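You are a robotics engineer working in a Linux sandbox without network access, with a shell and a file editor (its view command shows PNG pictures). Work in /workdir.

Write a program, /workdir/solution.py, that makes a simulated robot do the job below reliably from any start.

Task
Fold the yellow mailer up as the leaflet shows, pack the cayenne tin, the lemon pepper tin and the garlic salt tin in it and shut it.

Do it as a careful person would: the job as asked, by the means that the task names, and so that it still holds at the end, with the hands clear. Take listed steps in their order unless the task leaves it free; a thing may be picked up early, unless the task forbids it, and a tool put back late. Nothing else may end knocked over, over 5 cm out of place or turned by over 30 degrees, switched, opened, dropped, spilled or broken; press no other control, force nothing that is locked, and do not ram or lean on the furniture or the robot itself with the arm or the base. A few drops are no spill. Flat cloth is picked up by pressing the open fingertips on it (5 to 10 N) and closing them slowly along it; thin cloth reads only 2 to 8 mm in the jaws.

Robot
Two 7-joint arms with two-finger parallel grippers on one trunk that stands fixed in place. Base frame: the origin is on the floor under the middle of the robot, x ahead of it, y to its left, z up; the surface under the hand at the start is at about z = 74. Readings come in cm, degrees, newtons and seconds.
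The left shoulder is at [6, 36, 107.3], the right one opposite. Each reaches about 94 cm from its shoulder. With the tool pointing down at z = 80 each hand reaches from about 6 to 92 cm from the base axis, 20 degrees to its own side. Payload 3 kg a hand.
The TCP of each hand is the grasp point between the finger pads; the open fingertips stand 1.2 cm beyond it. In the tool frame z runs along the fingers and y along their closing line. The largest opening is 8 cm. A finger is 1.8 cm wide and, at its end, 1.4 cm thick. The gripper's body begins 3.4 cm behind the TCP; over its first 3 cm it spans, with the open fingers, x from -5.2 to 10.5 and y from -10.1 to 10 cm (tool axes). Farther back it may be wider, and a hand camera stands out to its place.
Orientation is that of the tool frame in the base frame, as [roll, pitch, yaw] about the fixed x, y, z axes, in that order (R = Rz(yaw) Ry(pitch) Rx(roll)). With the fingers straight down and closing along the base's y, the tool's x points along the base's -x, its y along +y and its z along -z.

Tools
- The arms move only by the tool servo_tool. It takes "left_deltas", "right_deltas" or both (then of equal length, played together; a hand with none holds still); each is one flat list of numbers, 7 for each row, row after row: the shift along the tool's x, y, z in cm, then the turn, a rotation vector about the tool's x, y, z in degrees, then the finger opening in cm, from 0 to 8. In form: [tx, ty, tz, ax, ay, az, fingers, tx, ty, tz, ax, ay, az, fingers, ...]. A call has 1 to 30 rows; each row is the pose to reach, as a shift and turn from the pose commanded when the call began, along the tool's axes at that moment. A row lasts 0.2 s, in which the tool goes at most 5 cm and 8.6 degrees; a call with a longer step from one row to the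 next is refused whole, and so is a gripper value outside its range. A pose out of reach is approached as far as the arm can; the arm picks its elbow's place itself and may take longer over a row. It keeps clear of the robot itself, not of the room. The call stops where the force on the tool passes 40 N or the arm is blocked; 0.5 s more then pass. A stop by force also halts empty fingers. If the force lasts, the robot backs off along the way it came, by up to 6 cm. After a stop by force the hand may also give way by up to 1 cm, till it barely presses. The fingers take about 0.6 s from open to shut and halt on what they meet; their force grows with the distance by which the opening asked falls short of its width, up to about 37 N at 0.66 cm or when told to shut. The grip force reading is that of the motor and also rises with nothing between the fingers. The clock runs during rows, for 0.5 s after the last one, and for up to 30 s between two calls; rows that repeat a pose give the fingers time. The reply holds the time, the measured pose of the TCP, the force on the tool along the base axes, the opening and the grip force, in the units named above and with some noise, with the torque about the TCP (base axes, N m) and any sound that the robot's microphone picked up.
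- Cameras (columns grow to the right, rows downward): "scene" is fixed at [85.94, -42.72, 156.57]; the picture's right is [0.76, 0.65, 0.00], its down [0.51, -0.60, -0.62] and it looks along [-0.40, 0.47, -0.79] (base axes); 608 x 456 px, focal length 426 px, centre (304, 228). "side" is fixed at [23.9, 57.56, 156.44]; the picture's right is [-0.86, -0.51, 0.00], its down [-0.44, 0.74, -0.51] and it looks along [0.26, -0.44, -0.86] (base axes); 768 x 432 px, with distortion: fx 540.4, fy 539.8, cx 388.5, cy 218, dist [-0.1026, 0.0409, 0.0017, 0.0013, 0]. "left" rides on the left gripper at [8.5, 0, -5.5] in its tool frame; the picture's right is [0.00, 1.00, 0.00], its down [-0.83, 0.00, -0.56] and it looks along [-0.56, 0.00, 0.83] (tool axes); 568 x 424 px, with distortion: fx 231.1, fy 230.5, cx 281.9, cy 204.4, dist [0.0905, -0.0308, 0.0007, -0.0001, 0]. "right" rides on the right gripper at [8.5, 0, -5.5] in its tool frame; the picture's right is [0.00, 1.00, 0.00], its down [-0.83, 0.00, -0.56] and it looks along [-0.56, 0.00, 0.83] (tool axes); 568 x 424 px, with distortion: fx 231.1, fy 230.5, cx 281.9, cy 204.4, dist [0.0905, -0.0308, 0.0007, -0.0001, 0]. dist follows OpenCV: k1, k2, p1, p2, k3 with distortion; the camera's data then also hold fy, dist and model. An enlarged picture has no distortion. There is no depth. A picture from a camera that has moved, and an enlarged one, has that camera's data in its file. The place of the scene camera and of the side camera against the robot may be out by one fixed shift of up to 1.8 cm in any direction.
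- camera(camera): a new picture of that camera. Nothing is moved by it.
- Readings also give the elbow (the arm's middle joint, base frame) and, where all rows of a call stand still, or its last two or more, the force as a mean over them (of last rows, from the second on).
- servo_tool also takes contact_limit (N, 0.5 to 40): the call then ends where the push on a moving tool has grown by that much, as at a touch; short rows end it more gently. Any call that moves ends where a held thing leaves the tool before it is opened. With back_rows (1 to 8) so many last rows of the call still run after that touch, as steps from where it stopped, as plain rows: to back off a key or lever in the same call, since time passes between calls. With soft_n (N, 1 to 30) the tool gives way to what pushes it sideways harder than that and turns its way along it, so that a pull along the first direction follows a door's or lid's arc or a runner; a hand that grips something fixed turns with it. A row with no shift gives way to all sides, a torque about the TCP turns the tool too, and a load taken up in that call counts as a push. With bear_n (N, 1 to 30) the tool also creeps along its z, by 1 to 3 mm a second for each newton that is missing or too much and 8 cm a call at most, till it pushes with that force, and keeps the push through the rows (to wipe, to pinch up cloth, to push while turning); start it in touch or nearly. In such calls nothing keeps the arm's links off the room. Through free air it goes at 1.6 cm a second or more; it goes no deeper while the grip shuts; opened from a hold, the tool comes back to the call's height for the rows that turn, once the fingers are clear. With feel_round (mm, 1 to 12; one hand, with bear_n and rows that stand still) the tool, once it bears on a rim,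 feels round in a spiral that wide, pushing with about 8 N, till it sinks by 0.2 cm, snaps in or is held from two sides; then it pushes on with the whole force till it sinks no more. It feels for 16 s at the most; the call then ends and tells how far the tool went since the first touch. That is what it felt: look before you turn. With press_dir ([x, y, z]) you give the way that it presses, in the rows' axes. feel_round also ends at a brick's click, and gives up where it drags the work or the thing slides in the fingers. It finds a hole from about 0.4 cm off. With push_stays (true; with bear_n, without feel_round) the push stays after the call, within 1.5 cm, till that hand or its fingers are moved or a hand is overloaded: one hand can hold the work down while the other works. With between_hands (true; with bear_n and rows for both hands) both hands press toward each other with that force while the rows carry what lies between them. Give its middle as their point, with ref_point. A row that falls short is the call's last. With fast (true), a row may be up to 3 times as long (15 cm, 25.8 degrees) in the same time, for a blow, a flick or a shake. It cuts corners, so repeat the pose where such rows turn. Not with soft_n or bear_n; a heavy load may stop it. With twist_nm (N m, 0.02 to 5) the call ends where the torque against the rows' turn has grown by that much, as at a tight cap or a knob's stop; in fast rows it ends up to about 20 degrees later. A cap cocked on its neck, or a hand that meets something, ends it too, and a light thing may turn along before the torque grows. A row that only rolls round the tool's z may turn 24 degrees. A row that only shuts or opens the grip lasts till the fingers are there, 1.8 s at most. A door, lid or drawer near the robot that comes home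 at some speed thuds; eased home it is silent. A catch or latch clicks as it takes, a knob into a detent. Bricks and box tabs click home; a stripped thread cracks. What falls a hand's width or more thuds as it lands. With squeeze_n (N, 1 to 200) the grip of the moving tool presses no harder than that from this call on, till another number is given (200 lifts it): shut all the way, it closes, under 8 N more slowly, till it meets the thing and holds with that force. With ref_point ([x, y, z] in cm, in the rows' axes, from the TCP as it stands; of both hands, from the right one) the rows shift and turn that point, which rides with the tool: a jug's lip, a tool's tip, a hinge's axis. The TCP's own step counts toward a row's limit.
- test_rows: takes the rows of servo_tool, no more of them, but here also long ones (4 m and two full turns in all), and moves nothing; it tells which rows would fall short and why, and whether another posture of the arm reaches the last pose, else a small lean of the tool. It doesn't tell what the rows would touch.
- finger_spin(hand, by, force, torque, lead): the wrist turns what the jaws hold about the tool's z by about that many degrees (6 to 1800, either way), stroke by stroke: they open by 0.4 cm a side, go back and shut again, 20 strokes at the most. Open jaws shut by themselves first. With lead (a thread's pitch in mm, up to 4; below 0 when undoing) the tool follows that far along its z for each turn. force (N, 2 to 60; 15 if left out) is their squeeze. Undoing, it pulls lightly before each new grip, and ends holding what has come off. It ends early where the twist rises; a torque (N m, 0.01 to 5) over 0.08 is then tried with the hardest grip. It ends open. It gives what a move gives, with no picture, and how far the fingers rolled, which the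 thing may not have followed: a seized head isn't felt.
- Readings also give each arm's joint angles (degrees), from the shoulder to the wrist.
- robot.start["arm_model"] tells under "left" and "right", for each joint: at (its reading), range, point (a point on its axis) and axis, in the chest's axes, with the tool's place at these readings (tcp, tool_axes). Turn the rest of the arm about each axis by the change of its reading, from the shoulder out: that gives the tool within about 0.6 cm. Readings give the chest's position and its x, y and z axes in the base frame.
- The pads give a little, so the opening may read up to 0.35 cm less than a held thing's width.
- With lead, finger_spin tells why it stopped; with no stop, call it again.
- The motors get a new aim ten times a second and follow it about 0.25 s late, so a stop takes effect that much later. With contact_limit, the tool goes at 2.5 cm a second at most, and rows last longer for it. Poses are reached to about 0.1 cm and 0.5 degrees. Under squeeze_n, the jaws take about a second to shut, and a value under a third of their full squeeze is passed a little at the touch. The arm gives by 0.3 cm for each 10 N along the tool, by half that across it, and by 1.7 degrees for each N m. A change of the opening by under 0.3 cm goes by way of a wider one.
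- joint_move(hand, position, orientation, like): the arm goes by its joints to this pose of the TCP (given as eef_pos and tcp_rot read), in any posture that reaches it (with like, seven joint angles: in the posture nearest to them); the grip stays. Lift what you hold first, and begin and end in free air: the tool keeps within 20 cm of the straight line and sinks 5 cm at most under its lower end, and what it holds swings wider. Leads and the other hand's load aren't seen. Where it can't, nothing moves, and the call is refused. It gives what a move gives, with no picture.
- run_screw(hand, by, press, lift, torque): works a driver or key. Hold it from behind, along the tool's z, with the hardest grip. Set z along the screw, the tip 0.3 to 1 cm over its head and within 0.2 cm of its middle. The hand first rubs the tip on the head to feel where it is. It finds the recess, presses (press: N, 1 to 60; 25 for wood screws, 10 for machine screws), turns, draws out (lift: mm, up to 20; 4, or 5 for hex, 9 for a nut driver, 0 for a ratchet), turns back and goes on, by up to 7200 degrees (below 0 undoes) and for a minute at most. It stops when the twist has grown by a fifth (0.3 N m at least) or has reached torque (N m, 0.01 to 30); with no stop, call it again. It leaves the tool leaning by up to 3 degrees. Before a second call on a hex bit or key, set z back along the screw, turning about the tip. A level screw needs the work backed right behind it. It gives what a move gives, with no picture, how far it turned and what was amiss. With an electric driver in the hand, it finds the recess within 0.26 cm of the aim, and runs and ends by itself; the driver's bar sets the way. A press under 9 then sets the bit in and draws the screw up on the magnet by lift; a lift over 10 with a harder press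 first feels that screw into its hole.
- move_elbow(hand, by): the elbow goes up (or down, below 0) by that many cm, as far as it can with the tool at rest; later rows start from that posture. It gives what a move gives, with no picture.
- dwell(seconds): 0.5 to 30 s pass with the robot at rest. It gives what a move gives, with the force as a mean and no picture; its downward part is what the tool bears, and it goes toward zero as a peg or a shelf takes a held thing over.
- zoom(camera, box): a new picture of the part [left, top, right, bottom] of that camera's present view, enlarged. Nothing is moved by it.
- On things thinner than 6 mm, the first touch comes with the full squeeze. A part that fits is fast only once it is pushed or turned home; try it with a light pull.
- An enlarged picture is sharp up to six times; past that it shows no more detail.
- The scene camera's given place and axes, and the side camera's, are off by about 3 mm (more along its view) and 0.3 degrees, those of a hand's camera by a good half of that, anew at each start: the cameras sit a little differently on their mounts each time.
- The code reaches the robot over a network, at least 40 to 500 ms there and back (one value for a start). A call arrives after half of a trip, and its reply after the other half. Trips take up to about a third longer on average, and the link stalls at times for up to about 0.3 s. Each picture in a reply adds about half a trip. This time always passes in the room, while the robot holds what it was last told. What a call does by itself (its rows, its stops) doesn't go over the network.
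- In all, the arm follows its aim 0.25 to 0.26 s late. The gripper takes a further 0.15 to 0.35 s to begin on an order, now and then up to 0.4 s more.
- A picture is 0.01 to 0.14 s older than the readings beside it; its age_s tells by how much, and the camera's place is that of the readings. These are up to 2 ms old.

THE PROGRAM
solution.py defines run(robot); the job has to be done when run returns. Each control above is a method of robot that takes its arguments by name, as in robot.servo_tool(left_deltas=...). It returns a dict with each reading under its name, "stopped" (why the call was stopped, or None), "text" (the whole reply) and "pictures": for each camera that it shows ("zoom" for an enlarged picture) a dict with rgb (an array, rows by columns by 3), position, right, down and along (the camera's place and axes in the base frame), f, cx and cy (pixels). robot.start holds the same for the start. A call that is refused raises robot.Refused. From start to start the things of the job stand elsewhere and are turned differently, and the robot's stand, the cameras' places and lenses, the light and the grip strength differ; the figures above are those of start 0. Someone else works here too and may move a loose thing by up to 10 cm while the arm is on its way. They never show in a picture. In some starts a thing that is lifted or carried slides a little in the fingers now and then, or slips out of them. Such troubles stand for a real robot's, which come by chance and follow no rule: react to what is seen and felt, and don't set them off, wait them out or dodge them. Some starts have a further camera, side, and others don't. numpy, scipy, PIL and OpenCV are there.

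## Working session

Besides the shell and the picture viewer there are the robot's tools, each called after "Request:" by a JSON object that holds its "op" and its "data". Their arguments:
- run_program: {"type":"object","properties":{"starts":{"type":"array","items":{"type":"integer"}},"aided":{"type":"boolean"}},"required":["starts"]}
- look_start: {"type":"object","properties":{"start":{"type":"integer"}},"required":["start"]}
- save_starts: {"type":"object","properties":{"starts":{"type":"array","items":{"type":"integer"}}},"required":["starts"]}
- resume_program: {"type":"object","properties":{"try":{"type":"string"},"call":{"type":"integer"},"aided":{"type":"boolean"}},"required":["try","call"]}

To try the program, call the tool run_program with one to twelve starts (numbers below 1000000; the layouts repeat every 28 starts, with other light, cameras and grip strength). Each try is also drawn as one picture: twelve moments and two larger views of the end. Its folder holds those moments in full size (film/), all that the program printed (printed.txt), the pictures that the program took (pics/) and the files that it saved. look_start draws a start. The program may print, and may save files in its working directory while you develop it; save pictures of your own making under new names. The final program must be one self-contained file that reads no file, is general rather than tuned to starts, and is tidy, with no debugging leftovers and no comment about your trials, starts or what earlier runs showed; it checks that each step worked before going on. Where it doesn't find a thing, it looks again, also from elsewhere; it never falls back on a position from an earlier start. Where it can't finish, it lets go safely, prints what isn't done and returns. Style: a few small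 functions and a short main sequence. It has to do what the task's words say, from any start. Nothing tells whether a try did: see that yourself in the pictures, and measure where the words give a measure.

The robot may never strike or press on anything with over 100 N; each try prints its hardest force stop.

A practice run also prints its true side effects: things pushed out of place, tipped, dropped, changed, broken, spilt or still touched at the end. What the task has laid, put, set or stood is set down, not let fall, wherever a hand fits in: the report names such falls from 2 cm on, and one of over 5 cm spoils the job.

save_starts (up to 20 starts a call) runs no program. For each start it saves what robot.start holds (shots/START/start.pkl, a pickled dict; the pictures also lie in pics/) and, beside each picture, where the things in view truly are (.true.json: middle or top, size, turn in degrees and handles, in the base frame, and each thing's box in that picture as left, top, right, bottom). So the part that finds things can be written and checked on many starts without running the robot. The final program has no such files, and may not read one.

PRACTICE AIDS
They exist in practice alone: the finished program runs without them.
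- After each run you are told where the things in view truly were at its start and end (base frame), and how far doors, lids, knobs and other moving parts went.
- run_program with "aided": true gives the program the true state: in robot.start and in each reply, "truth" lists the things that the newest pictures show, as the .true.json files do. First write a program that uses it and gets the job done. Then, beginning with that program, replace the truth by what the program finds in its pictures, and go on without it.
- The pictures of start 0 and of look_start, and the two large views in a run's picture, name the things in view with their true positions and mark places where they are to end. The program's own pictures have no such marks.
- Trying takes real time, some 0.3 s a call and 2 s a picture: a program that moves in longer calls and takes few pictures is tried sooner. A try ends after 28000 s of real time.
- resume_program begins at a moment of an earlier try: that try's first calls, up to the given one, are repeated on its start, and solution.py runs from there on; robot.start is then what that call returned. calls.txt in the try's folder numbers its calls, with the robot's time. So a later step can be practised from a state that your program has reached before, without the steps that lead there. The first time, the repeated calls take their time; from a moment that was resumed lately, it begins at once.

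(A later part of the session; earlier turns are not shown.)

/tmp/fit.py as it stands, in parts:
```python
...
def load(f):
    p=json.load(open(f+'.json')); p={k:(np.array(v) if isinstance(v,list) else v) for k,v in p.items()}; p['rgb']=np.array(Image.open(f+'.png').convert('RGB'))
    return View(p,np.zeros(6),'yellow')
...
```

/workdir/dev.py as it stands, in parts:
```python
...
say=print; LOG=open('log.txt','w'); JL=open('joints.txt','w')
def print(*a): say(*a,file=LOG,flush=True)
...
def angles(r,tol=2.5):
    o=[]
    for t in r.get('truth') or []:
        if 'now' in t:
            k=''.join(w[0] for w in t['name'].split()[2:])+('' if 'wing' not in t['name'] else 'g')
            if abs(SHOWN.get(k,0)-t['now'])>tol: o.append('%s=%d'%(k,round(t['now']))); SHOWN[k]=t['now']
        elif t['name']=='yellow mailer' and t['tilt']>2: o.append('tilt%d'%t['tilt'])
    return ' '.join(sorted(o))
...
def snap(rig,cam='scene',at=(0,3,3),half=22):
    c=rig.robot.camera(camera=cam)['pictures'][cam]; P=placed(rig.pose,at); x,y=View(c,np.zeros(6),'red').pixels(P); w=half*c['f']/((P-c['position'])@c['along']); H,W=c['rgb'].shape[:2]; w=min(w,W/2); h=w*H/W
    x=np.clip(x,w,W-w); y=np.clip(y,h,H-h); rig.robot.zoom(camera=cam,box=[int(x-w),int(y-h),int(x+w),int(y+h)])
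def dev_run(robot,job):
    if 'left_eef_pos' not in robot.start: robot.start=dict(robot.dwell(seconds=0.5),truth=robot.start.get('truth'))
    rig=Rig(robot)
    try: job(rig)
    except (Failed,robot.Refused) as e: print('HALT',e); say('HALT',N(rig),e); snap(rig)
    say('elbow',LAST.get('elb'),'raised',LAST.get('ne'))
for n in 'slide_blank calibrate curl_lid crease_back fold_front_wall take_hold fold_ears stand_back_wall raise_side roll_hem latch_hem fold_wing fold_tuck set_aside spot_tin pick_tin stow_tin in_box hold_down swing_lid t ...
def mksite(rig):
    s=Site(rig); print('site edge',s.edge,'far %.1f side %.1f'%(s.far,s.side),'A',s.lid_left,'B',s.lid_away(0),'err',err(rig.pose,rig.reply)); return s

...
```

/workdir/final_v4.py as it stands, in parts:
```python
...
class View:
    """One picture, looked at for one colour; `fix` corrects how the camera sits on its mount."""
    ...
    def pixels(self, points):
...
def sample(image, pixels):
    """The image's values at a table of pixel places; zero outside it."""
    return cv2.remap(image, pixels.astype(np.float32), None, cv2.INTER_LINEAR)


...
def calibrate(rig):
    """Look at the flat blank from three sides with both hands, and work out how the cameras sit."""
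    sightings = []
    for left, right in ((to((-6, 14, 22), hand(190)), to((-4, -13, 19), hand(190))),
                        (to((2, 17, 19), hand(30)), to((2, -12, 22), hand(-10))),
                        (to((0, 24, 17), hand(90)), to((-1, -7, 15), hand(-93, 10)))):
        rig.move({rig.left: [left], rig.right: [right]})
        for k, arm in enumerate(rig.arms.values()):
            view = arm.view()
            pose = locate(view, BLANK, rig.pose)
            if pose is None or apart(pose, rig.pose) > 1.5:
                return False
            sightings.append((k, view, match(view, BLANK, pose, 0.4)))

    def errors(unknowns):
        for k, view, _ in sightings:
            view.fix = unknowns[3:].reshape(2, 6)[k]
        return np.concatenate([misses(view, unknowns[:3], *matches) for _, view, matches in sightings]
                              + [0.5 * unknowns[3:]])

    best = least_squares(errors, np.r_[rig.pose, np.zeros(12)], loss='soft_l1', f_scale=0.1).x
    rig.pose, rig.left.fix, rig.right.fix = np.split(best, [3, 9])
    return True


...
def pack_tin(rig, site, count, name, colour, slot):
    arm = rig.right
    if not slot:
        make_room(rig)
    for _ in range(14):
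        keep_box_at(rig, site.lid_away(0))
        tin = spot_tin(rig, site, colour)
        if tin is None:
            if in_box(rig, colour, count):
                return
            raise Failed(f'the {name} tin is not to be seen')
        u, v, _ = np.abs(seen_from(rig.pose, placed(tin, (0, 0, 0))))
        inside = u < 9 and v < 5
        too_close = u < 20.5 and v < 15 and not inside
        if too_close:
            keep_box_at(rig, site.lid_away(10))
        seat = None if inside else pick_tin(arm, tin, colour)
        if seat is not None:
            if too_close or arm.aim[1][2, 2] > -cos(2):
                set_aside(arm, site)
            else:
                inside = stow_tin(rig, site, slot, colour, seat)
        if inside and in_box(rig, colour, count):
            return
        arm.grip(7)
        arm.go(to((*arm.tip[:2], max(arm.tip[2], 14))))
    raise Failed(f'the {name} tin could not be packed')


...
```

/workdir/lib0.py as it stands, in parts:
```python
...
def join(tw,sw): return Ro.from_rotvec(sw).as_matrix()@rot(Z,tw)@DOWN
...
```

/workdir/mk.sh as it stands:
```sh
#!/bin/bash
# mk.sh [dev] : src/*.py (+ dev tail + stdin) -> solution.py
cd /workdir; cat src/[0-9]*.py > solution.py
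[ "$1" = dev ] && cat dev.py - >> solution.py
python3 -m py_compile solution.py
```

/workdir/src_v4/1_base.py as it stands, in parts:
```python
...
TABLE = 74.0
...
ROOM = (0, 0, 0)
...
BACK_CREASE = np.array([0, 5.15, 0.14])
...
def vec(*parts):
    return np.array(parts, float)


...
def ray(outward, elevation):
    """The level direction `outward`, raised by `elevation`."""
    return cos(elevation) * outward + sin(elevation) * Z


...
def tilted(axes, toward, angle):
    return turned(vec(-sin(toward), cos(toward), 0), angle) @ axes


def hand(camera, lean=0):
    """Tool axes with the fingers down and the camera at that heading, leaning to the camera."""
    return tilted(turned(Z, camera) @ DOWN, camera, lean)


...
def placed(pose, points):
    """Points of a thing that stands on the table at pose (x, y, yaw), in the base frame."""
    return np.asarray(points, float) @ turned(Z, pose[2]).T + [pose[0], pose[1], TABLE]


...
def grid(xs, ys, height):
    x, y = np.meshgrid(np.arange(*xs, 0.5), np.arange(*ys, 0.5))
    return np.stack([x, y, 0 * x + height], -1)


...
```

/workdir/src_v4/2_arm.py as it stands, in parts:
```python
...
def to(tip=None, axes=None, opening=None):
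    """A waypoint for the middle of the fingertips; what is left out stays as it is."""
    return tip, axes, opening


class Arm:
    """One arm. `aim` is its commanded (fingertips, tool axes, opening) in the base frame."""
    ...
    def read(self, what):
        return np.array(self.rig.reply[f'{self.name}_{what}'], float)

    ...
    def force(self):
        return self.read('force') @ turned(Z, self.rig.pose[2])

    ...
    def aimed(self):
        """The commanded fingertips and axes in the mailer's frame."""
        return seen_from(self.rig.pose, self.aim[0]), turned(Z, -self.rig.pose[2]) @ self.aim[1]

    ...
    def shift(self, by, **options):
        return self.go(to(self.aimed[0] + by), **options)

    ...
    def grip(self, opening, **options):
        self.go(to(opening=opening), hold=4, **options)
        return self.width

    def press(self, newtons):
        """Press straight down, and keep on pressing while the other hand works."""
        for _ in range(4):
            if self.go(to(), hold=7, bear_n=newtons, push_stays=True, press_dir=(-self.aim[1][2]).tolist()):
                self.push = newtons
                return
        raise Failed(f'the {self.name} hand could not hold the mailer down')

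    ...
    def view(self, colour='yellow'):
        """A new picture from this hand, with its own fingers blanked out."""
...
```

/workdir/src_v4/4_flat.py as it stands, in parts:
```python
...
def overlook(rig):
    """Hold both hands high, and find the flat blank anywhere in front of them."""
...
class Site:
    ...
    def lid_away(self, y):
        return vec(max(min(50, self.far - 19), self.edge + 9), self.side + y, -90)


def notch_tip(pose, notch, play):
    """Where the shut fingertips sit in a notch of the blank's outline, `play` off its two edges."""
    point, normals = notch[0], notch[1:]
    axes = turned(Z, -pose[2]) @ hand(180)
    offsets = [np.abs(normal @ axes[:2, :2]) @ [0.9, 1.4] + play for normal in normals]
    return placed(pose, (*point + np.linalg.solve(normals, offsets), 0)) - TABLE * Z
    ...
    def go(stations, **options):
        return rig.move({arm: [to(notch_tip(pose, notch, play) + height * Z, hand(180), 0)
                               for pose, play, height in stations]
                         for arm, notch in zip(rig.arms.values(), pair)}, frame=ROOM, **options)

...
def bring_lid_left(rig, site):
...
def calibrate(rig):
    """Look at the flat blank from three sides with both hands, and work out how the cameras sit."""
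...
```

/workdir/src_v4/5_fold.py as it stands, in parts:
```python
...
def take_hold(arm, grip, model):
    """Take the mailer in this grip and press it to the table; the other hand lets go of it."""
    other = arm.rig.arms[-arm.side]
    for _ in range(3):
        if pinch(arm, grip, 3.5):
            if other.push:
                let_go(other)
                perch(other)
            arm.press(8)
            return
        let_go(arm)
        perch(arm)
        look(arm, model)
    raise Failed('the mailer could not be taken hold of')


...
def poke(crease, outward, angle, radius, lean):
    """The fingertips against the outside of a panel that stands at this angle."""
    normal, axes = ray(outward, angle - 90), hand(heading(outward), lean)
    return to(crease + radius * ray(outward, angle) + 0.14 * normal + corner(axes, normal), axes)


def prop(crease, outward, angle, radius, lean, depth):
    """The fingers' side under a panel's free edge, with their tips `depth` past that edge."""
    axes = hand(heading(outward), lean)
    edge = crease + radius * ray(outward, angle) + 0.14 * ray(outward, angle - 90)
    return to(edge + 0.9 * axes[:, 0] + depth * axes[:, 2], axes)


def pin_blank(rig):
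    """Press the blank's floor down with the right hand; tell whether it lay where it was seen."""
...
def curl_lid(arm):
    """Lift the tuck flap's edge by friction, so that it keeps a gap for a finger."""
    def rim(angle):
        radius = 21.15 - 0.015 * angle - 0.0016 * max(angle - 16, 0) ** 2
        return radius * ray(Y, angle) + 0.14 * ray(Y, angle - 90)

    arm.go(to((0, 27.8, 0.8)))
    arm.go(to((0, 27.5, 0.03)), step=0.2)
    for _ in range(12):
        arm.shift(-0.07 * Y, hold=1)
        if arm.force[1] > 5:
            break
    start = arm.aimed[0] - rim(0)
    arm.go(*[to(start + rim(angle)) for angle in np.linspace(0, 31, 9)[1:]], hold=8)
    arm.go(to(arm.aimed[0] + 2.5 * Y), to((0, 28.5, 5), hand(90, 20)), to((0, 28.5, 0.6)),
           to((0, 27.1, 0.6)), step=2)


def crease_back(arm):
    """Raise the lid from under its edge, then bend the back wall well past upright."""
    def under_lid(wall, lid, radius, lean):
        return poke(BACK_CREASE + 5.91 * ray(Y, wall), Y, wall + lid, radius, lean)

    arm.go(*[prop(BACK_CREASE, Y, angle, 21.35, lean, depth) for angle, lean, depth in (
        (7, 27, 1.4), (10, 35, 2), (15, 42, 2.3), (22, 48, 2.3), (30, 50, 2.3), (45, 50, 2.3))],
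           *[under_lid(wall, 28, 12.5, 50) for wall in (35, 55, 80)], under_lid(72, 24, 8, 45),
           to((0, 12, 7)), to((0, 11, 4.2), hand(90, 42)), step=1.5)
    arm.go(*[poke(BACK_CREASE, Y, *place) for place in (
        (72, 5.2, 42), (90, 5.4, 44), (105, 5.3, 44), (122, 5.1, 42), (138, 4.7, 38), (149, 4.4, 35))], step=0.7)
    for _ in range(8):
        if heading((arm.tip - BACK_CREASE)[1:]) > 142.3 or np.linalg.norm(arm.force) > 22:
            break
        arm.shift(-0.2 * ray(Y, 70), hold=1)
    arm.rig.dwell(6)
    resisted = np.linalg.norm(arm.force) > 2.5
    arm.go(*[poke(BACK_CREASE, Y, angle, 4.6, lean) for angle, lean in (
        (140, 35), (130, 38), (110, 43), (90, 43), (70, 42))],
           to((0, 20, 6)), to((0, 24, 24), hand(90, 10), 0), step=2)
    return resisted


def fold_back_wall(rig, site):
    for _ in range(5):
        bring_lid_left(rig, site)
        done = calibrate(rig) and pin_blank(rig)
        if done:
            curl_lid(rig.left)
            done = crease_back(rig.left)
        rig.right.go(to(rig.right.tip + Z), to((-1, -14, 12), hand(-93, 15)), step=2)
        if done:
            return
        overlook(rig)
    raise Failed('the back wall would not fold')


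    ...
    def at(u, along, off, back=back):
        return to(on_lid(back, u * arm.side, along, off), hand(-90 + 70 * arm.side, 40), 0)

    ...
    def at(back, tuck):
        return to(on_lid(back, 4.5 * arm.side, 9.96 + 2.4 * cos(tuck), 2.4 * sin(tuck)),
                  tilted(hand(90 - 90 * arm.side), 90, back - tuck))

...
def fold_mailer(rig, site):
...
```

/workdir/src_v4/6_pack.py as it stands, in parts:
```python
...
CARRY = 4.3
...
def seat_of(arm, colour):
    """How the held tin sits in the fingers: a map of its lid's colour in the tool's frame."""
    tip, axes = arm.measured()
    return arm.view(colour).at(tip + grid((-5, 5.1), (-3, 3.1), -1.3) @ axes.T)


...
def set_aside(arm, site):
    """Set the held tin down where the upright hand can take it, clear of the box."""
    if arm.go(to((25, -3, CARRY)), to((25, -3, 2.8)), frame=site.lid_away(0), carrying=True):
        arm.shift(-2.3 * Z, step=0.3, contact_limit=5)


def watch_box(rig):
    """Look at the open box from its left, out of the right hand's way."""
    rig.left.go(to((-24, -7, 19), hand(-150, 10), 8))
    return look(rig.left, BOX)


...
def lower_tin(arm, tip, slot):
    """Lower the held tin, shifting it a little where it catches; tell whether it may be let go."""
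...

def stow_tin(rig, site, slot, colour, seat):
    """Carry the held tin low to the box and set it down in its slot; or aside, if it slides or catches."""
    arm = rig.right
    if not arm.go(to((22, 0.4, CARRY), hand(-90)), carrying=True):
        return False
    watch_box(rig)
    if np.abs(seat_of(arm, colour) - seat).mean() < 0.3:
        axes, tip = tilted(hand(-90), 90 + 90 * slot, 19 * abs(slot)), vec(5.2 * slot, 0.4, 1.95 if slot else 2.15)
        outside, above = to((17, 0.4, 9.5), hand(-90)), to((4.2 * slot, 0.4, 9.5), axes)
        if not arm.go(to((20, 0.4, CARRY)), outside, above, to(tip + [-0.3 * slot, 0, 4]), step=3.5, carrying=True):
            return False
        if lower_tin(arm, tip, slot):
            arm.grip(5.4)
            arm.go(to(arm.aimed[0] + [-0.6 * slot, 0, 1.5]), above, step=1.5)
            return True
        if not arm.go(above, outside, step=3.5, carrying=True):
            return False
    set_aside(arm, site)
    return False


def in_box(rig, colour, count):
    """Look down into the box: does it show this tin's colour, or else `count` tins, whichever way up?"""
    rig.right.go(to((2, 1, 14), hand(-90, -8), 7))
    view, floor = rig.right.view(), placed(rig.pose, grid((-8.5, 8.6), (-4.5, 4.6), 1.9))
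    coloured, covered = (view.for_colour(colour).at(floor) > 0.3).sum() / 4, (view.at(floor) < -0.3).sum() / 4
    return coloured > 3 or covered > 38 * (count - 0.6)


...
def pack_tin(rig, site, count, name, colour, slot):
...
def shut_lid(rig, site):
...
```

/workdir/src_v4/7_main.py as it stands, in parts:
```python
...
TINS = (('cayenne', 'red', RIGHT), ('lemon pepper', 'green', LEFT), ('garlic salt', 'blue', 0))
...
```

```bash
cd /workdir && python3 - <<'E'
import re
p='src/5_fold.py'; s=open(p).read()
old=s[s.index("    arm.go(to((0, 27.8, 0.8)))\n"):s.index("    arm.go(*[poke(BACK_CREASE, Y, *place)")]
new='''    arm.go(to((0, 27.8, 0.8), hand(90)))
    arm.go(to((0, 27.5, 0.03)), step=0.2)
    for _ in range(15):
        arm.shift(-0.07 * Y, hold=1)
        if arm.force[1] > 5:
            break
    start = arm.aimed[0] - rim(0)
    arm.go(*[to(start + rim(angle)) for angle in np.linspace(0, 31, 9)[1:]], hold=8)
    arm.shift(2.5 * Y, step=2)


def open_gap(arm):
    """Curl the lid till the table shows well under its edge; tell whether it does."""
    for tries in range(5):
        if tries:
            curl_lid(arm)
        arm.go(to((0, 28.5, 5), hand(90, 20)), step=2)
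        if arm.view().at(placed(arm.rig.pose, grid((-6, 6.1), (23, 24.1), 0))).mean() < 0:
            return True
    return False


def crease_back(arm):
    """Raise the lid from under its edge, then bend the back wall well past upright."""
    def under_lid(wall, lid, radius, lean):
        return poke(BACK_CREASE + 5.91 * ray(Y, wall), Y, wall + lid, radius, lean)

    arm.go(to((0, 28.5, 0.6)), to((0, 27.1, 0.6)), step=2)
    arm.go(*[prop(BACK_CREASE, Y, angle, 21.35, lean, depth) for angle, lean, depth in (
        (7, 27, 1.4), (10, 35, 2), (15, 42, 2.5), (22, 48, 3.2))], *[under_lid(*place) for place in (
            (10, 30, 12, 50), (32, 35, 11.2, 50), (55, 38, 9.5, 50), (72, 35, 7, 45), (75, 30, 3.5, 42))],
           to((0, 12, 7)), to((0, 11, 4.2)), step=1.5)
'''
s=s.replace(old,new)
s=s.replace('''        done = calibrate(rig) and pin_blank(rig)
        if done:
            curl_lid(rig.left)
            done = crease_back(rig.left)
''','''        done = calibrate(rig) and pin_blank(rig) and open_gap(rig.left) and crease_back(rig.left)
''')
open(p,'w').write(s)

p='src/6_pack.py'; s=open(p).read()
s=s.replace('''    if arm.go(to((25, -3, CARRY)), to((25, -3, 2.8)), frame=site.lid_away(0), carrying=True):
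''','''    spot = site.spare_spot()
    if arm.go(to(spot + CARRY * Z), to(spot + 2.8 * Z), frame=ROOM, carrying=True):
''')
old=s[s.index("def stow_tin"):s.index("def in_box")]
new='''def stow_tin(rig, site, slot, colour, seat):
    """Carry the held tin in, clear of the lid's wing, and set it in its slot; or aside, if it slides or catches."""
    arm = rig.right
    if not arm.go(to((22, -1.4, CARRY), hand(-90)), carrying=True):
        return False
    watch_box(rig)
    if np.abs(seat_of(arm, colour) - seat).mean() < 0.3:
        axes, tip = tilted(hand(-90), 90 + 90 * slot, 19 * abs(slot)), vec(5.2 * slot, 0.4, 1.95 if slot else 2.15)
        way = [to((20, -1.4, CARRY)), to((17, -1.4, 9.5), hand(-90)),
               to((3.8 * slot, -1.4, 9.5), axes), to((3.8 * slot, 0.4, 9.5))]
        if not arm.go(*way, to(tip + [-0.3 * slot, 0, 4]), step=3.5, carrying=True):
            return False
        if lower_tin(arm, tip, slot):
            arm.grip(5.4)
            arm.go(to(arm.aimed[0] + [-0.6 * slot, 0, 1.5]), way[-1], step=1.5)
            return True
        if not arm.go(*way[::-1], step=3.5, carrying=True):
            return False
    set_aside(arm, site)
    return False


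'''
s=s.replace(old,new); open(p,'w').write(s)

p='src/4_flat.py'; s=open(p).read()
s=s.replace('''self.side + y, -90)
''','''self.side + y, -90)

    def spare_spot(self):
        """A place on the bare table, to the right of the box, that has room for a tin."""
        spots = placed(self.lid_away(0), grid((24, 34), (-3, 16), 0).reshape(-1, 3))
        room = np.linalg.norm(spots[:, None] - self.things, axis=2).min(1)
        return spots[np.argmax(np.minimum(room, 7) - np.linalg.norm(spots - spots[0], axis=1) / 20)] - TABLE * Z
''')
open(p,'w').write(s)
E
sed -i "s/calibrate curl_lid crease_back/calibrate curl_lid open_gap crease_back/" dev.py
head -10 back3.txt > back5.txt; head -6 full3.txt >> back5.txt; cat >> back5.txt <<'E'
def provoke(rig,site):
    bring_lid_left(rig,site); calibrate(rig); pin_blank(rig); open_gap(rig.left)
    rig.right.go(to((-1,-2,2)),to((-1,8.5,1.3))); rig.right.press(13)
    L=rig.left; LC=BACK_CREASE+5.91*Y; L.go(to((0, 28.5, 0.6)), to((0, 27.1, 0.6)), step=2)
    L.go(*[prop(BACK_CREASE, Y, a, 21.35, l, d) for a,l,d in ((7, 27, 1.4), (10, 35, 2), (15, 42, 2.3))],*[poke(LC,Y,a,13,50) for a in (30,45,60,75,60,45,30)],step=1.4)
    L.go(to((0,30,8)),to((0,30,22),hand(90)),to((0,21,20)),to((0,21,2.5)),to((0,22,18)),step=2)
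    rig.right.go(to(rig.right.tip + Z), to((-1, -14, 12), hand(-93, 15)), step=2); print('provoked',angles(rig.reply)); overlook(rig)
def job(rig):
    VERB.update(['lower_tin','stow_tin'])
    site=mksite(rig); print('spare',site.spare_spot())
    if site.edge>37: provoke(rig,site)
    else:
        g1=Arm.go; n=[0]
        def g(arm,*path,**o):
            if o.get('hold')==8 and len(path)==8 and not n[0]: n[0]=1; path=path[:5]; print('short curl')
            return g1(arm,*path,**o)
        Arm.go=g
    fold_mailer(rig,site)
    for n_,t in enumerate(TINS,1): pack_tin(rig,site,n_,*t)
    shut_lid(rig,site); snap(rig); say('DONE',rig.reply['time'])
def run(robot): dev_run(robot,job)
E
head -1 runs/111_start164/log.txt; ./mk.sh dev < back5.txt
```

```text
site edge 34.0 far 78.0 side 22.0 A [ 50.  20. -18.] B [ 50.  22. -90.] err [ 0.03  0.08 -0.06]
```

Request:
{"op": "run_program", "data": {"starts": [174,164], "aided": true}}

```text
start 174: the program ran to its end; ended at 217 s after 160 calls; force stops 2, the hardest at 46 N; side effects: fry mailer is still touched; fry mailer lid is still touched; fry mailer flap is still touched; picture: runs/115_start174/film.png
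truly, at the start (base frame, cm): yellow mailer middle [52.0, 25.0, 74.1], turned -64.0 degrees; cayenne tin middle [86.7, -9.2, 75.6], turned 148.0 degrees; yellow mailer inside top [52.3, 25.2, 74.3], turned -64.0 degrees; lemon pepper tin middle [81.8, -16.2, 75.6], turned 143.0 degrees; garlic salt tin middle [76.9, -23.1, 75.6], turned 149.0 degrees; yellow mailer front wall middle [44.7, 21.5, 74.1], turned to 0.0 degrees (shut 90.0, open 0.0); yellow mailer back wall middle [59.3, 28.6, 74.1], turned to -0.0 degrees (shut 90.0, open 0.0); yellow mailer right front ear middle [49.9, 11.0, 74.1], turned to -0.0 degrees (shut 90.0, open 0.0); yellow mailer right outer wall middle [57.5, 13.5, 74.1], turned to -0.0 degrees (shut 90.0, open 0.0); yellow mailer left front ear middle [39.7, 32.2, 74.1], turned to -0.0 degrees (shut 90.0, open 0.0); yellow mailer left outer wall middle [46.4, 36.6, 74.1], turned to -0.0 degrees (shut 90.0, open 0.0); yellow mailer right wall top middle [59.0, 10.6, 74.1], turned to -0.0 degrees (shut 90.0, open 0.0); yellow mailer right back ear middle [64.2, 17.9, 74.1], turned to 0.0 degrees (shut 90.0, open 0.0); yellow mailer right inner wall middle [60.4, 7.7, 74.1], turned to -0.0 degrees (shut 90.0, open 0.0); yellow mailer left back ear middle [54.0, 39.1, 74.1], turned to 0.0 degrees (shut 90.0, open 0.0); yellow mailer left wall top middle [45.0, 39.5, 74.1], turned to -0.0 degrees (shut 90.0, open 0.0)
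truly, at the end (base frame, cm): yellow mailer middle [49.7, 18.3, 74.1], turned -20.0 degrees; cayenne tin middle [86.7, -9.2, 75.6], turned 148.0 degrees; yellow mailer inside top [49.8, 18.7, 74.3], turned -20.0 degrees; lemon pepper tin middle [81.8, -16.2, 75.6], turned 143.0 degrees; garlic salt tin middle [76.9, -23.1, 75.6], turned 149.0 degrees; yellow mailer lid middle [52.2, 25.3, 77.6], turned to 136.9 degrees (shut 90.0, open 0.0); yellow mailer back wall middle [52.4, 25.9, 74.1], turned to 0.0 degrees (shut 90.0, open 0.0); yellow mailer tuck flap middle [50.6, 20.8, 83.3], turned to -21.4 degrees (shut 90.0, open 0.0); yellow mailer front wall middle [47.0, 10.7, 74.2], turned to 0.5 degrees (shut 90.0, open 0.0); yellow mailer left lid wing middle [42.0, 29.0, 77.7], turned to -5.6 degrees (shut 90.0, open 0.0); yellow mailer right lid wing middle [62.4, 21.7, 77.7], turned to -5.6 degrees (shut 90.0, open 0.0); yellow mailer left outer wall middle [37.6, 22.6, 74.2], turned to 0.3 degrees (shut 90.0, open 0.0); yellow mailer left back ear middle [41.3, 29.7, 74.2], turned to 0.3 degrees (shut 90.0, open 0.0); yellow mailer right back ear middle [63.4, 21.8, 74.2], turned to 0.2 degrees (shut 90.0, open 0.0); yellow mailer left front ear middle [36.0, 14.7, 74.2], turned to -0.0 degrees (shut 90.0, open 0.0); yellow mailer right outer wall middle [61.8, 14.0, 74.2], turned to 0.1 degrees (shut 90.0, open 0.0)
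truly, parts that move: yellow mailer front wall turns from 90 (shut) to 0 (open) degrees: 0 at the start, 0 to 0.5 on the way, 0.5 at the end; yellow mailer back wall turns from 90 (shut) to 0 (open) degrees: -0 at the start, -0 to 13.9 on the way, 0 at the end; yellow mailer right front ear turns from 90 (shut) to 0 (open) degrees: -0 at the start, -0 to 0.4 on the way, 0.3 at the end; yellow mailer right outer wall turns from 90 (shut) to 0 (open) degrees: -0 at the start, -0 to 0.2 on the way, 0.1 at the end; yellow mailer left front ear turns from 90 (shut) to 0 (open) degrees: -0 at the start, -0 to -0 on the way, -0 at the end; yellow mailer left outer wall turns from 90 (shut) to 0 (open) degrees: -0 at the start, -0.2 to 0.5 on the way, 0.3 at the end; yellow mailer right wall top turns from 90 (shut) to 0 (open) degrees: -0 at the start, -0 to 0.1 on the way, 0.1 at the end; yellow mailer right back ear turns from 90 (shut) to 0 (open) degrees: 0 at the start, 0 to 0.2 on the way, 0.2 at the end
HALT 158 a move was stopped: stopped in row 7 (left hand): the force on the tool passed its limit at 46 N (the readings are from after the stop); the commanded pose is now the measured one
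elbow (-37.84, 'overlook') raised 4

start 164: the program ran to its end; ended at 533 s after 426 calls; force stops 1, the hardest at 40 N; side effects: none; picture: runs/115_start164/film.png
truly, at the start (base frame, cm): yellow mailer middle [49.1, 26.3, 74.1], turned -85.0 degrees; cayenne tin middle [56.4, -25.0, 75.6], turned 17.0 degrees; yellow mailer inside top [49.5, 26.4, 74.3], turned -85.0 degrees; lemon pepper tin middle [54.4, -16.7, 75.6], turned 12.0 degrees; garlic salt tin middle [52.3, -8.5, 75.6], turned 18.0 degrees; yellow mailer front wall middle [41.1, 25.6, 74.1], turned to 0.0 degrees (shut 90.0, open 0.0); yellow mailer right front ear middle [42.3, 13.9, 74.1], turned to -0.0 degrees (shut 90.0, open 0.0); yellow mailer right outer wall middle [50.3, 13.6, 74.1], turned to -0.0 degrees (shut 90.0, open 0.0); small teal board middle [54.4, -16.7, 74.4], turned 14.0 degrees; yellow mailer back wall middle [57.2, 27.0, 74.1], turned to -0.0 degrees (shut 90.0, open 0.0); yellow mailer right wall top middle [50.6, 10.3, 74.1], turned to -0.0 degrees (shut 90.0, open 0.0); yellow mailer right back ear middle [58.1, 15.3, 74.1], turned to 0.0 degrees (shut 90.0, open 0.0); yellow mailer right inner wall middle [50.9, 7.1, 74.1], turned to -0.0 degrees (shut 90.0, open 0.0); yellow mailer left front ear middle [40.1, 37.3, 74.1], turned to -0.0 degrees (shut 90.0, open 0.0); yellow mailer left outer wall middle [48.0, 39.1, 74.1], turned to -0.0 degrees (shut 90.0, open 0.0); yellow mailer left back ear middle [56.0, 38.7, 74.1], turned to 0.0 degrees (shut 90.0, open 0.0)
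truly, at the end (base frame, cm): yellow mailer middle [50.2, 20.4, 74.1], turned -20.0 degrees; cayenne tin middle [56.4, -25.0, 75.6], turned 17.0 degrees; yellow mailer inside top [50.3, 20.7, 74.3], turned -20.0 degrees; lemon pepper tin middle [54.4, -16.7, 75.6], turned 12.0 degrees; garlic salt tin middle [52.3, -8.5, 75.6], turned 18.0 degrees; small teal board middle [54.4, -16.7, 74.4], turned 14.0 degrees; yellow mailer left outer wall middle [38.1, 24.7, 74.2], turned to 0.0 degrees (shut 90.0, open 0.0); yellow mailer left front ear middle [36.4, 16.9, 74.2], turned to 0.0 degrees (shut 90.0, open 0.0); yellow mailer left wall top middle [35.0, 25.8, 74.2], turned to 0.0 degrees (shut 90.0, open 0.0); yellow mailer left back ear middle [41.8, 31.8, 74.2], turned to 0.1 degrees (shut 90.0, open 0.0); yellow mailer front wall middle [47.4, 12.8, 74.2], turned to 0.2 degrees (shut 90.0, open 0.0); yellow mailer left inner wall middle [32.0, 26.9, 74.2], turned to -0.0 degrees (shut 90.0, open 0.0); yellow mailer back wall middle [52.9, 28.0, 74.1], turned to -0.0 degrees (shut 90.0, open 0.0); yellow mailer left lid wing middle [45.4, 39.1, 75.1], turned to -0.0 degrees (shut 90.0, open 0.0); yellow mailer lid middle [55.6, 35.4, 75.1], turned to 11.2 degrees (shut 90.0, open 0.0); yellow mailer right front ear middle [58.5, 8.9, 74.2], turned to 0.1 degrees (shut 90.0, open 0.0)
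truly, parts that move: yellow mailer front wall turns from 90 (shut) to 0 (open) degrees: 0 at the start, 0 to 0.2 on the way, 0.2 at the end; yellow mailer right front ear turns from 90 (shut) to 0 (open) degrees: -0 at the start, -0 to 0.1 on the way, 0.1 at the end; yellow mailer right outer wall turns from 90 (shut) to 0 (open) degrees: -0 at the start, -0 to 0.2 on the way, 0.1 at the end; yellow mailer back wall turns from 90 (shut) to 0 (open) degrees: -0 at the start, -0 to 12.2 on the way, -0 at the end; yellow mailer right wall top turns from 90 (shut) to 0 (open) degrees: -0 at the start, -0 to -0 on the way, -0 at the end; yellow mailer right back ear turns from 90 (shut) to 0 (open) degrees: 0 at the start, 0 to 0.2 on the way, 0.1 at the end; yellow mailer right inner wall turns from 90 (shut) to 0 (open) degrees: -0 at the start, -0 to -0 on the way, 0 at the end; yellow mailer left front ear turns from 90 (shut) to 0 (open) degrees: -0 at the start, -0 to -0 on the way, 0 at the end
HALT 424 the back wall would not fold
elbow (-38.53, 'overlook') raised 13
```

```bash
cd /workdir && for s in 174 164; do grep -v -E "watch_box|spot_tin|pick_tin|SEAT|pin_blank" runs/115_start$s/log.txt | cut -c1-130; echo; done
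```

```text
site edge 38.0 far 79.4 side 22.0 A [ 50.  20. -18.] B [ 50.  22. -90.] err [-0.11  0.01  0.03]
spare [47. -2.  0.]
[10] slide_blank t=22   
[29] calibrate t=46 True  
[50] curl_lid t=71  l=10 
[69] curl_lid t=93   
[88] curl_lid t=115   
[106] curl_lid t=137   
[108] open_gap t=138 False  
provoked l=24
[135] calibrate t=184 True  
[142] open_gap t=191 True  
wall -0.0 lid 23.9 tuck 1.2 r 14.8 F [ 0.5 -0.2 -1.2]
wall -0.0 lid 23.9 tuck 1.2 r 14.1 F [ 0.5 -1.   0. ]
wall -0.0 lid 23.9 tuck 1.2 r 13.5 F [-0.5  0.8 -0.6]
wall -0.0 lid 29.2 tuck 1.2 r 12.9 F [ 0.   0.2 -0.4]
wall 2.4 lid 39.7 tuck 1.2 r 12.4 F [-0.7  0.2  0.6]
wall 10.9 lid 61.8 tuck 1.2 r 12.6 F [ 0.3  1.9 -0.4]
wall 13.9 lid 88.0 tuck 1.7 r 13.1 F [-0.1  0.3 -0.4]
wall 6.1 lid 111.0 tuck 1.7 r 13.0 F [0.4 0.  1.7]
wall 1.7 lid 118.6 tuck 1.6 r 10.3 F [-0.6  0.1  2.2]
wall 0.3 lid 87.0 tuck 1.2 r 7.3 F [0.8 1.6 1.3]
wall -0.0 lid 97.6 tuck 1.0 r 4.6 F [0.1 1.8 2. ]
[155] _go:1437 L[0.21 4.36 4.7 ] F[0.  0.5 3.1] M[ 50.   19.  -19.7] l=136 llwg=-3 rlwg=-3 tf=-15 stopped in row 16 (left hand): t
[157] _go:1437 L[0.36 3.75 4.45] F[-0.9  3.7  5.4] M[ 49.7  18.3 -19.5] llwg=-6 rlwg=-6 tf=-22 stopped in row 7 (left hand): the f
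[158] crease_back FAILED a move was stopped: stopped in row 7 (left hand): the force on the tool passed its limit at 46 N (the rea
HALT a move was stopped: stopped in row 7 (left hand): the force on the tool passed its limit at 46 N (the readings are from after

site edge 34.0 far 78.0 side 22.0 A [ 50.  20. -18.] B [ 50.  22. -90.] err [ 0.03  0.09 -0.05]
spare [64. -2.  0.]
[10] slide_blank t=24   
[29] calibrate t=44 True  
short curl
[47] curl_lid t=66   
[61] curl_lid t=83  l=8 
[76] curl_lid t=102   
[90] curl_lid t=119   
[92] open_gap t=121 False  
[113] calibrate t=146 True  
[125] curl_lid t=163   
[132] curl_lid t=173   
[139] _go:1437 L[-0.09 25.07 10.46] M[ 49.9  20.1 -20.1]  stopped in row 2 (right hand): the force on the tool passed its limit at
[141] curl_lid t=186   
[148] curl_lid t=196   
[150] open_gap t=198 False  
[172] calibrate t=226 True  
[195] curl_lid t=255   
[210] curl_lid t=273   
[225] curl_lid t=292   
[241] curl_lid t=311   
[243] open_gap t=313 False  
[266] calibrate t=340 True  
[289] curl_lid t=368  l=11 
[304] curl_lid t=387   
[320] curl_lid t=406   
[337] curl_lid t=426   
[339] open_gap t=428 False  
[360] calibrate t=453 True  
[377] curl_lid t=474   
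[390] curl_lid t=490   
[403] curl_lid t=506   
[417] curl_lid t=523   
[419] open_gap t=525 False  
HALT the back wall would not fold
```

```bash
cd /workdir && cat > /tmp/gap.py <<'E'
import pickle,glob,sys
sys.path.insert(0,'/workdir')
from final_v4 import *
from PIL import Image
fs=sorted(glob.glob('runs/115_start164/v*open_gap.pkl'))[:4]+sorted(glob.glob('runs/115_start174/v*open_gap.pkl'))[:2]
out=[]
for f in fs:
    d=pickle.load(open(f,'rb')); v=View(d['picture'],d['fix'],'yellow',d['hidden']); P=d['guess']
    print(f[-22:],[t['now'] for t in d['truth'] if t['name'].endswith(' lid')],np.round(v.at(placed(P,grid((-6,6.1),(20,26.6),0))).mean(1),1))
    im=v.picture['rgb'].copy()
    for q in v.pixels(placed(P,grid((-6,6.1),(23,24.1),0))).reshape(-1,2): im[int(q[1]),int(q[0])]=(255,0,0)
    out.append(cv2.resize(im[150:400,134:434],None,fx=2,fy=2))
Image.fromarray(np.vstack([np.hstack(out[:3]),np.hstack(out[3:])])).save('/tmp/m.png')
E
python3 /tmp/gap.py
```

```text
t164/v036_open_gap.pkl [0.0] [ 1.   1.   1.   1.   1.   1.   1.   1.   1.   1.   1.   1.   0.9 -1. ]
t164/v049_open_gap.pkl [-0.6] [ 1.   1.   1.   1.   1.   1.   1.   1.   1.   1.   1.   0.9  0.1 -1. ]
t164/v063_open_gap.pkl [8.0] [ 1.   0.9  0.2  0.2  0.6  0.6  0.3  0.1 -0.1 -0.1 -0.2 -0.3 -0.5 -0.6]
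t164/v078_open_gap.pkl [8.8] [ 0.2  0.1  0.5  0.8  0.8  0.6  0.4  0.1  0.  -0.1 -0.1 -0.3 -0.4 -0.5]
t174/v036_open_gap.pkl [0.0] [ 1.   1.   1.   1.   1.   1.   1.   1.   1.   1.   1.   1.   0.8 -0.9]
t174/v052_open_gap.pkl [10.5] [ 1.   1.   0.9  0.9  0.8  0.7  0.6  0.4  0.3  0.1  0.  -0.1 -0.3 -0.4]
```

View /tmp/m.png

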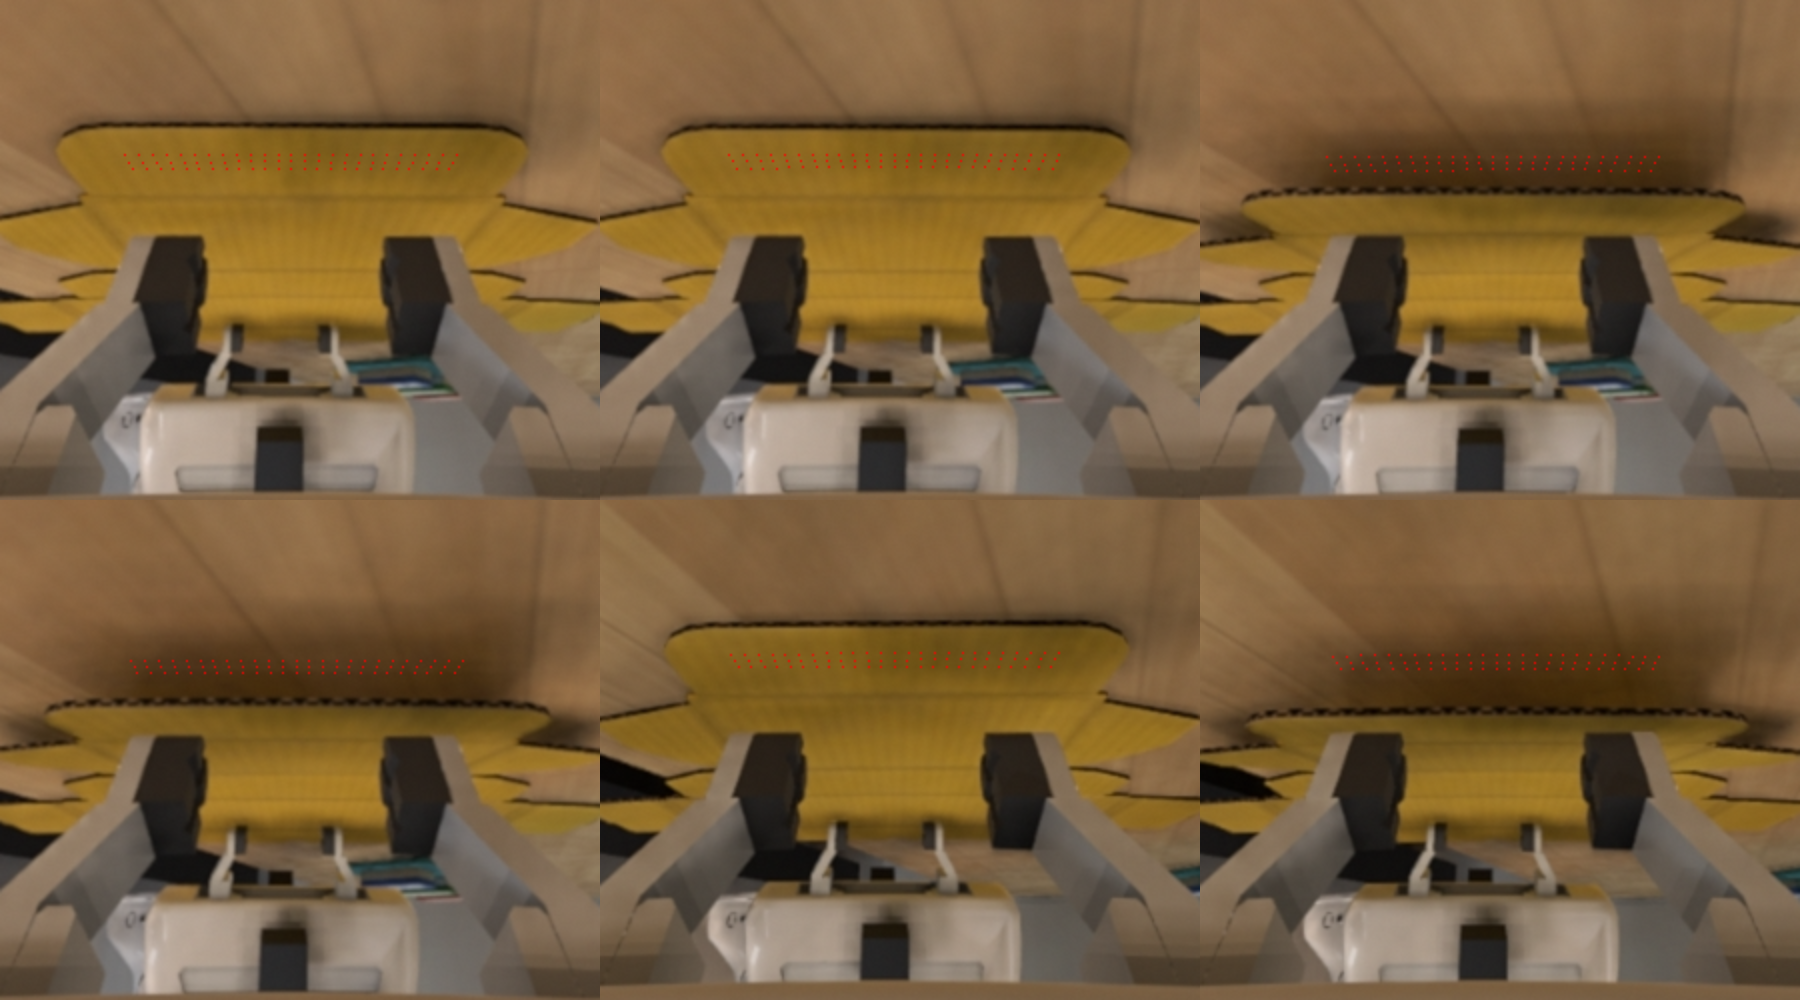

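```bash
cd /workdir && python3 - <<'E'
p='src/5_fold.py'; s=open(p).read()
s=s.replace("for _ in range(15):\n        arm.shift(-0.07","for _ in range(14):\n        arm.shift(-0.07")
s=s.replace('''        if arm.view().at(placed(arm.rig.pose, grid((-6, 6.1), (23, 24.1), 0))).mean() < 0:
''','''        view = arm.view()
        yellow = sample(view.contrast, view.pixels(placed(arm.rig.pose, grid((-3, 3.1), (6, 24.1), 0)))).mean(1)
        if yellow[-2:].max() < 0.4 * yellow.max():
''')
a=s.index("        (7, 27, 1.4)"); b=s.index("    arm.go(*[poke(BACK_CREASE, Y, *place)")
s=s[:a]+'''        (7, 27, 1.4), (10, 35, 2), (15, 42, 2.3), (22, 48, 2.3), (30, 50, 2.3), (45, 50, 2.3))],
           *[under_lid(wall, 28, 12.5, 50) for wall in (35, 55, 80)], under_lid(72, 24, 8, 45),
           to((0, 12, 7)), to((0, 11, 4.2), hand(90, 42)), step=1.5)
'''+s[b:]
open(p,'w').write(s)
E
cat > /tmp/gap.py <<'E'
import pickle,glob,sys
sys.path.insert(0,'/workdir')
from final_v4 import *
for D in sorted(glob.glob(sys.argv[1])):
  o=[]
  for f in sorted(glob.glob(D+'/v*open_gap.pkl')):
    d=pickle.load(open(f,'rb')); v=View(d['picture'],d['fix'],'yellow',d['hidden']); P=d['guess']
    y=sample(v.contrast, v.pixels(placed(P, grid((-3, 3.1), (6, 24.1), 0)))).mean(1)
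    o.append('%s:%.2f/%d'%(''.join('%d'%t['now'] for t in d['truth'] if t['name'].endswith(' lid')),y[-2:].max()/y.max(),y.max()))
  print(D,*o)
E
python3 /tmp/gap.py 'runs/115_*'; diff src_v4/5_fold.py src/5_fold.py
```

```text
runs/115_start164 0:0.85/25 0:0.85/24 8:0.02/25 8:0.04/24 8:0.00/26 9:0.13/24 8:0.13/24 9:0.13/24 9:0.12/24 9:0.11/23 10:0.05/24 9:0.04/24 9:0.04/24 9:0.05/23 10:0.06/23 10:0.03/24 10:0.04/26 10:0.04/24 10:0.04/23 10:0.07/22 10:0.05/24 11:0.05/24 11:0.06/24 11:0.05/23 11:0.07/22
runs/115_start174 0:0.83/23 10:0.18/23 10:0.21/22 10:0.19/23 10:0.19/23 23:-0.62/7
106c106
<     arm.go(to((0, 27.8, 0.8)))
---
>     arm.go(to((0, 27.8, 0.8), hand(90)))
108c108
<     for _ in range(12):
---
>     for _ in range(14):
114,115c114,127
<     arm.go(to(arm.aimed[0] + 2.5 * Y), to((0, 28.5, 5), hand(90, 20)), to((0, 28.5, 0.6)),
<            to((0, 27.1, 0.6)), step=2)
---
>     arm.shift(2.5 * Y, step=2)
> 
> 
> def open_gap(arm):
>     """Curl the lid till the table shows well under its edge; tell whether it does."""
>     for tries in range(5):
>         if tries:
>             curl_lid(arm)
>         arm.go(to((0, 28.5, 5), hand(90, 20)), step=2)
>         view = arm.view()
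>         yellow = sample(view.contrast, view.pixels(placed(arm.rig.pose, grid((-3, 3.1), (6, 24.1), 0)))).mean(1)
>         if yellow[-2:].max() < 0.4 * yellow.max():
>             return True
>     return False
122a135
>     arm.go(to((0, 28.5, 0.6)), to((0, 27.1, 0.6)), step=2)
144,147c157
<         done = calibrate(rig) and pin_blank(rig)
<         if done:
<             curl_lid(rig.left)
<             done = crease_back(rig.left)
---
>         done = calibrate(rig) and pin_blank(rig) and open_gap(rig.left) and crease_back(rig.left)
```

```bash
cd /workdir && python3 - <<'E'
p='src/5_fold.py'; s=open(p).read()
s=s.replace('''    for tries in range(5):
        if tries:
            curl_lid(arm)
''','''    for _ in range(3):
        curl_lid(arm)
''').replace("< 0.4 * yellow.max()","< 0.55 * yellow.max()")
open(p,'w').write(s)
E
head -6 full3.txt > full5.txt; cat >> full5.txt <<'E'
def job(rig):
    VERB.update(['lower_tin','stow_tin'])
    site=mksite(rig); print('spare',site.spare_spot())
    g1=Arm.go; n=[site.edge>37]
    def g(arm,*path,**o):
        if o.get('hold')==8 and len(path)==8 and not n[0]: n[0]=1; path=path[:6]; print('short curl')
        return g1(arm,*path,**o)
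    Arm.go=g
    fold_mailer(rig,site)
    for n_,t in enumerate(TINS,1): pack_tin(rig,site,n_,*t)
    shut_lid(rig,site); snap(rig); say('DONE',rig.reply['time'])
def run(robot): dev_run(robot,job)
E
./mk.sh dev < full5.txt
```

```text
(no output)
```

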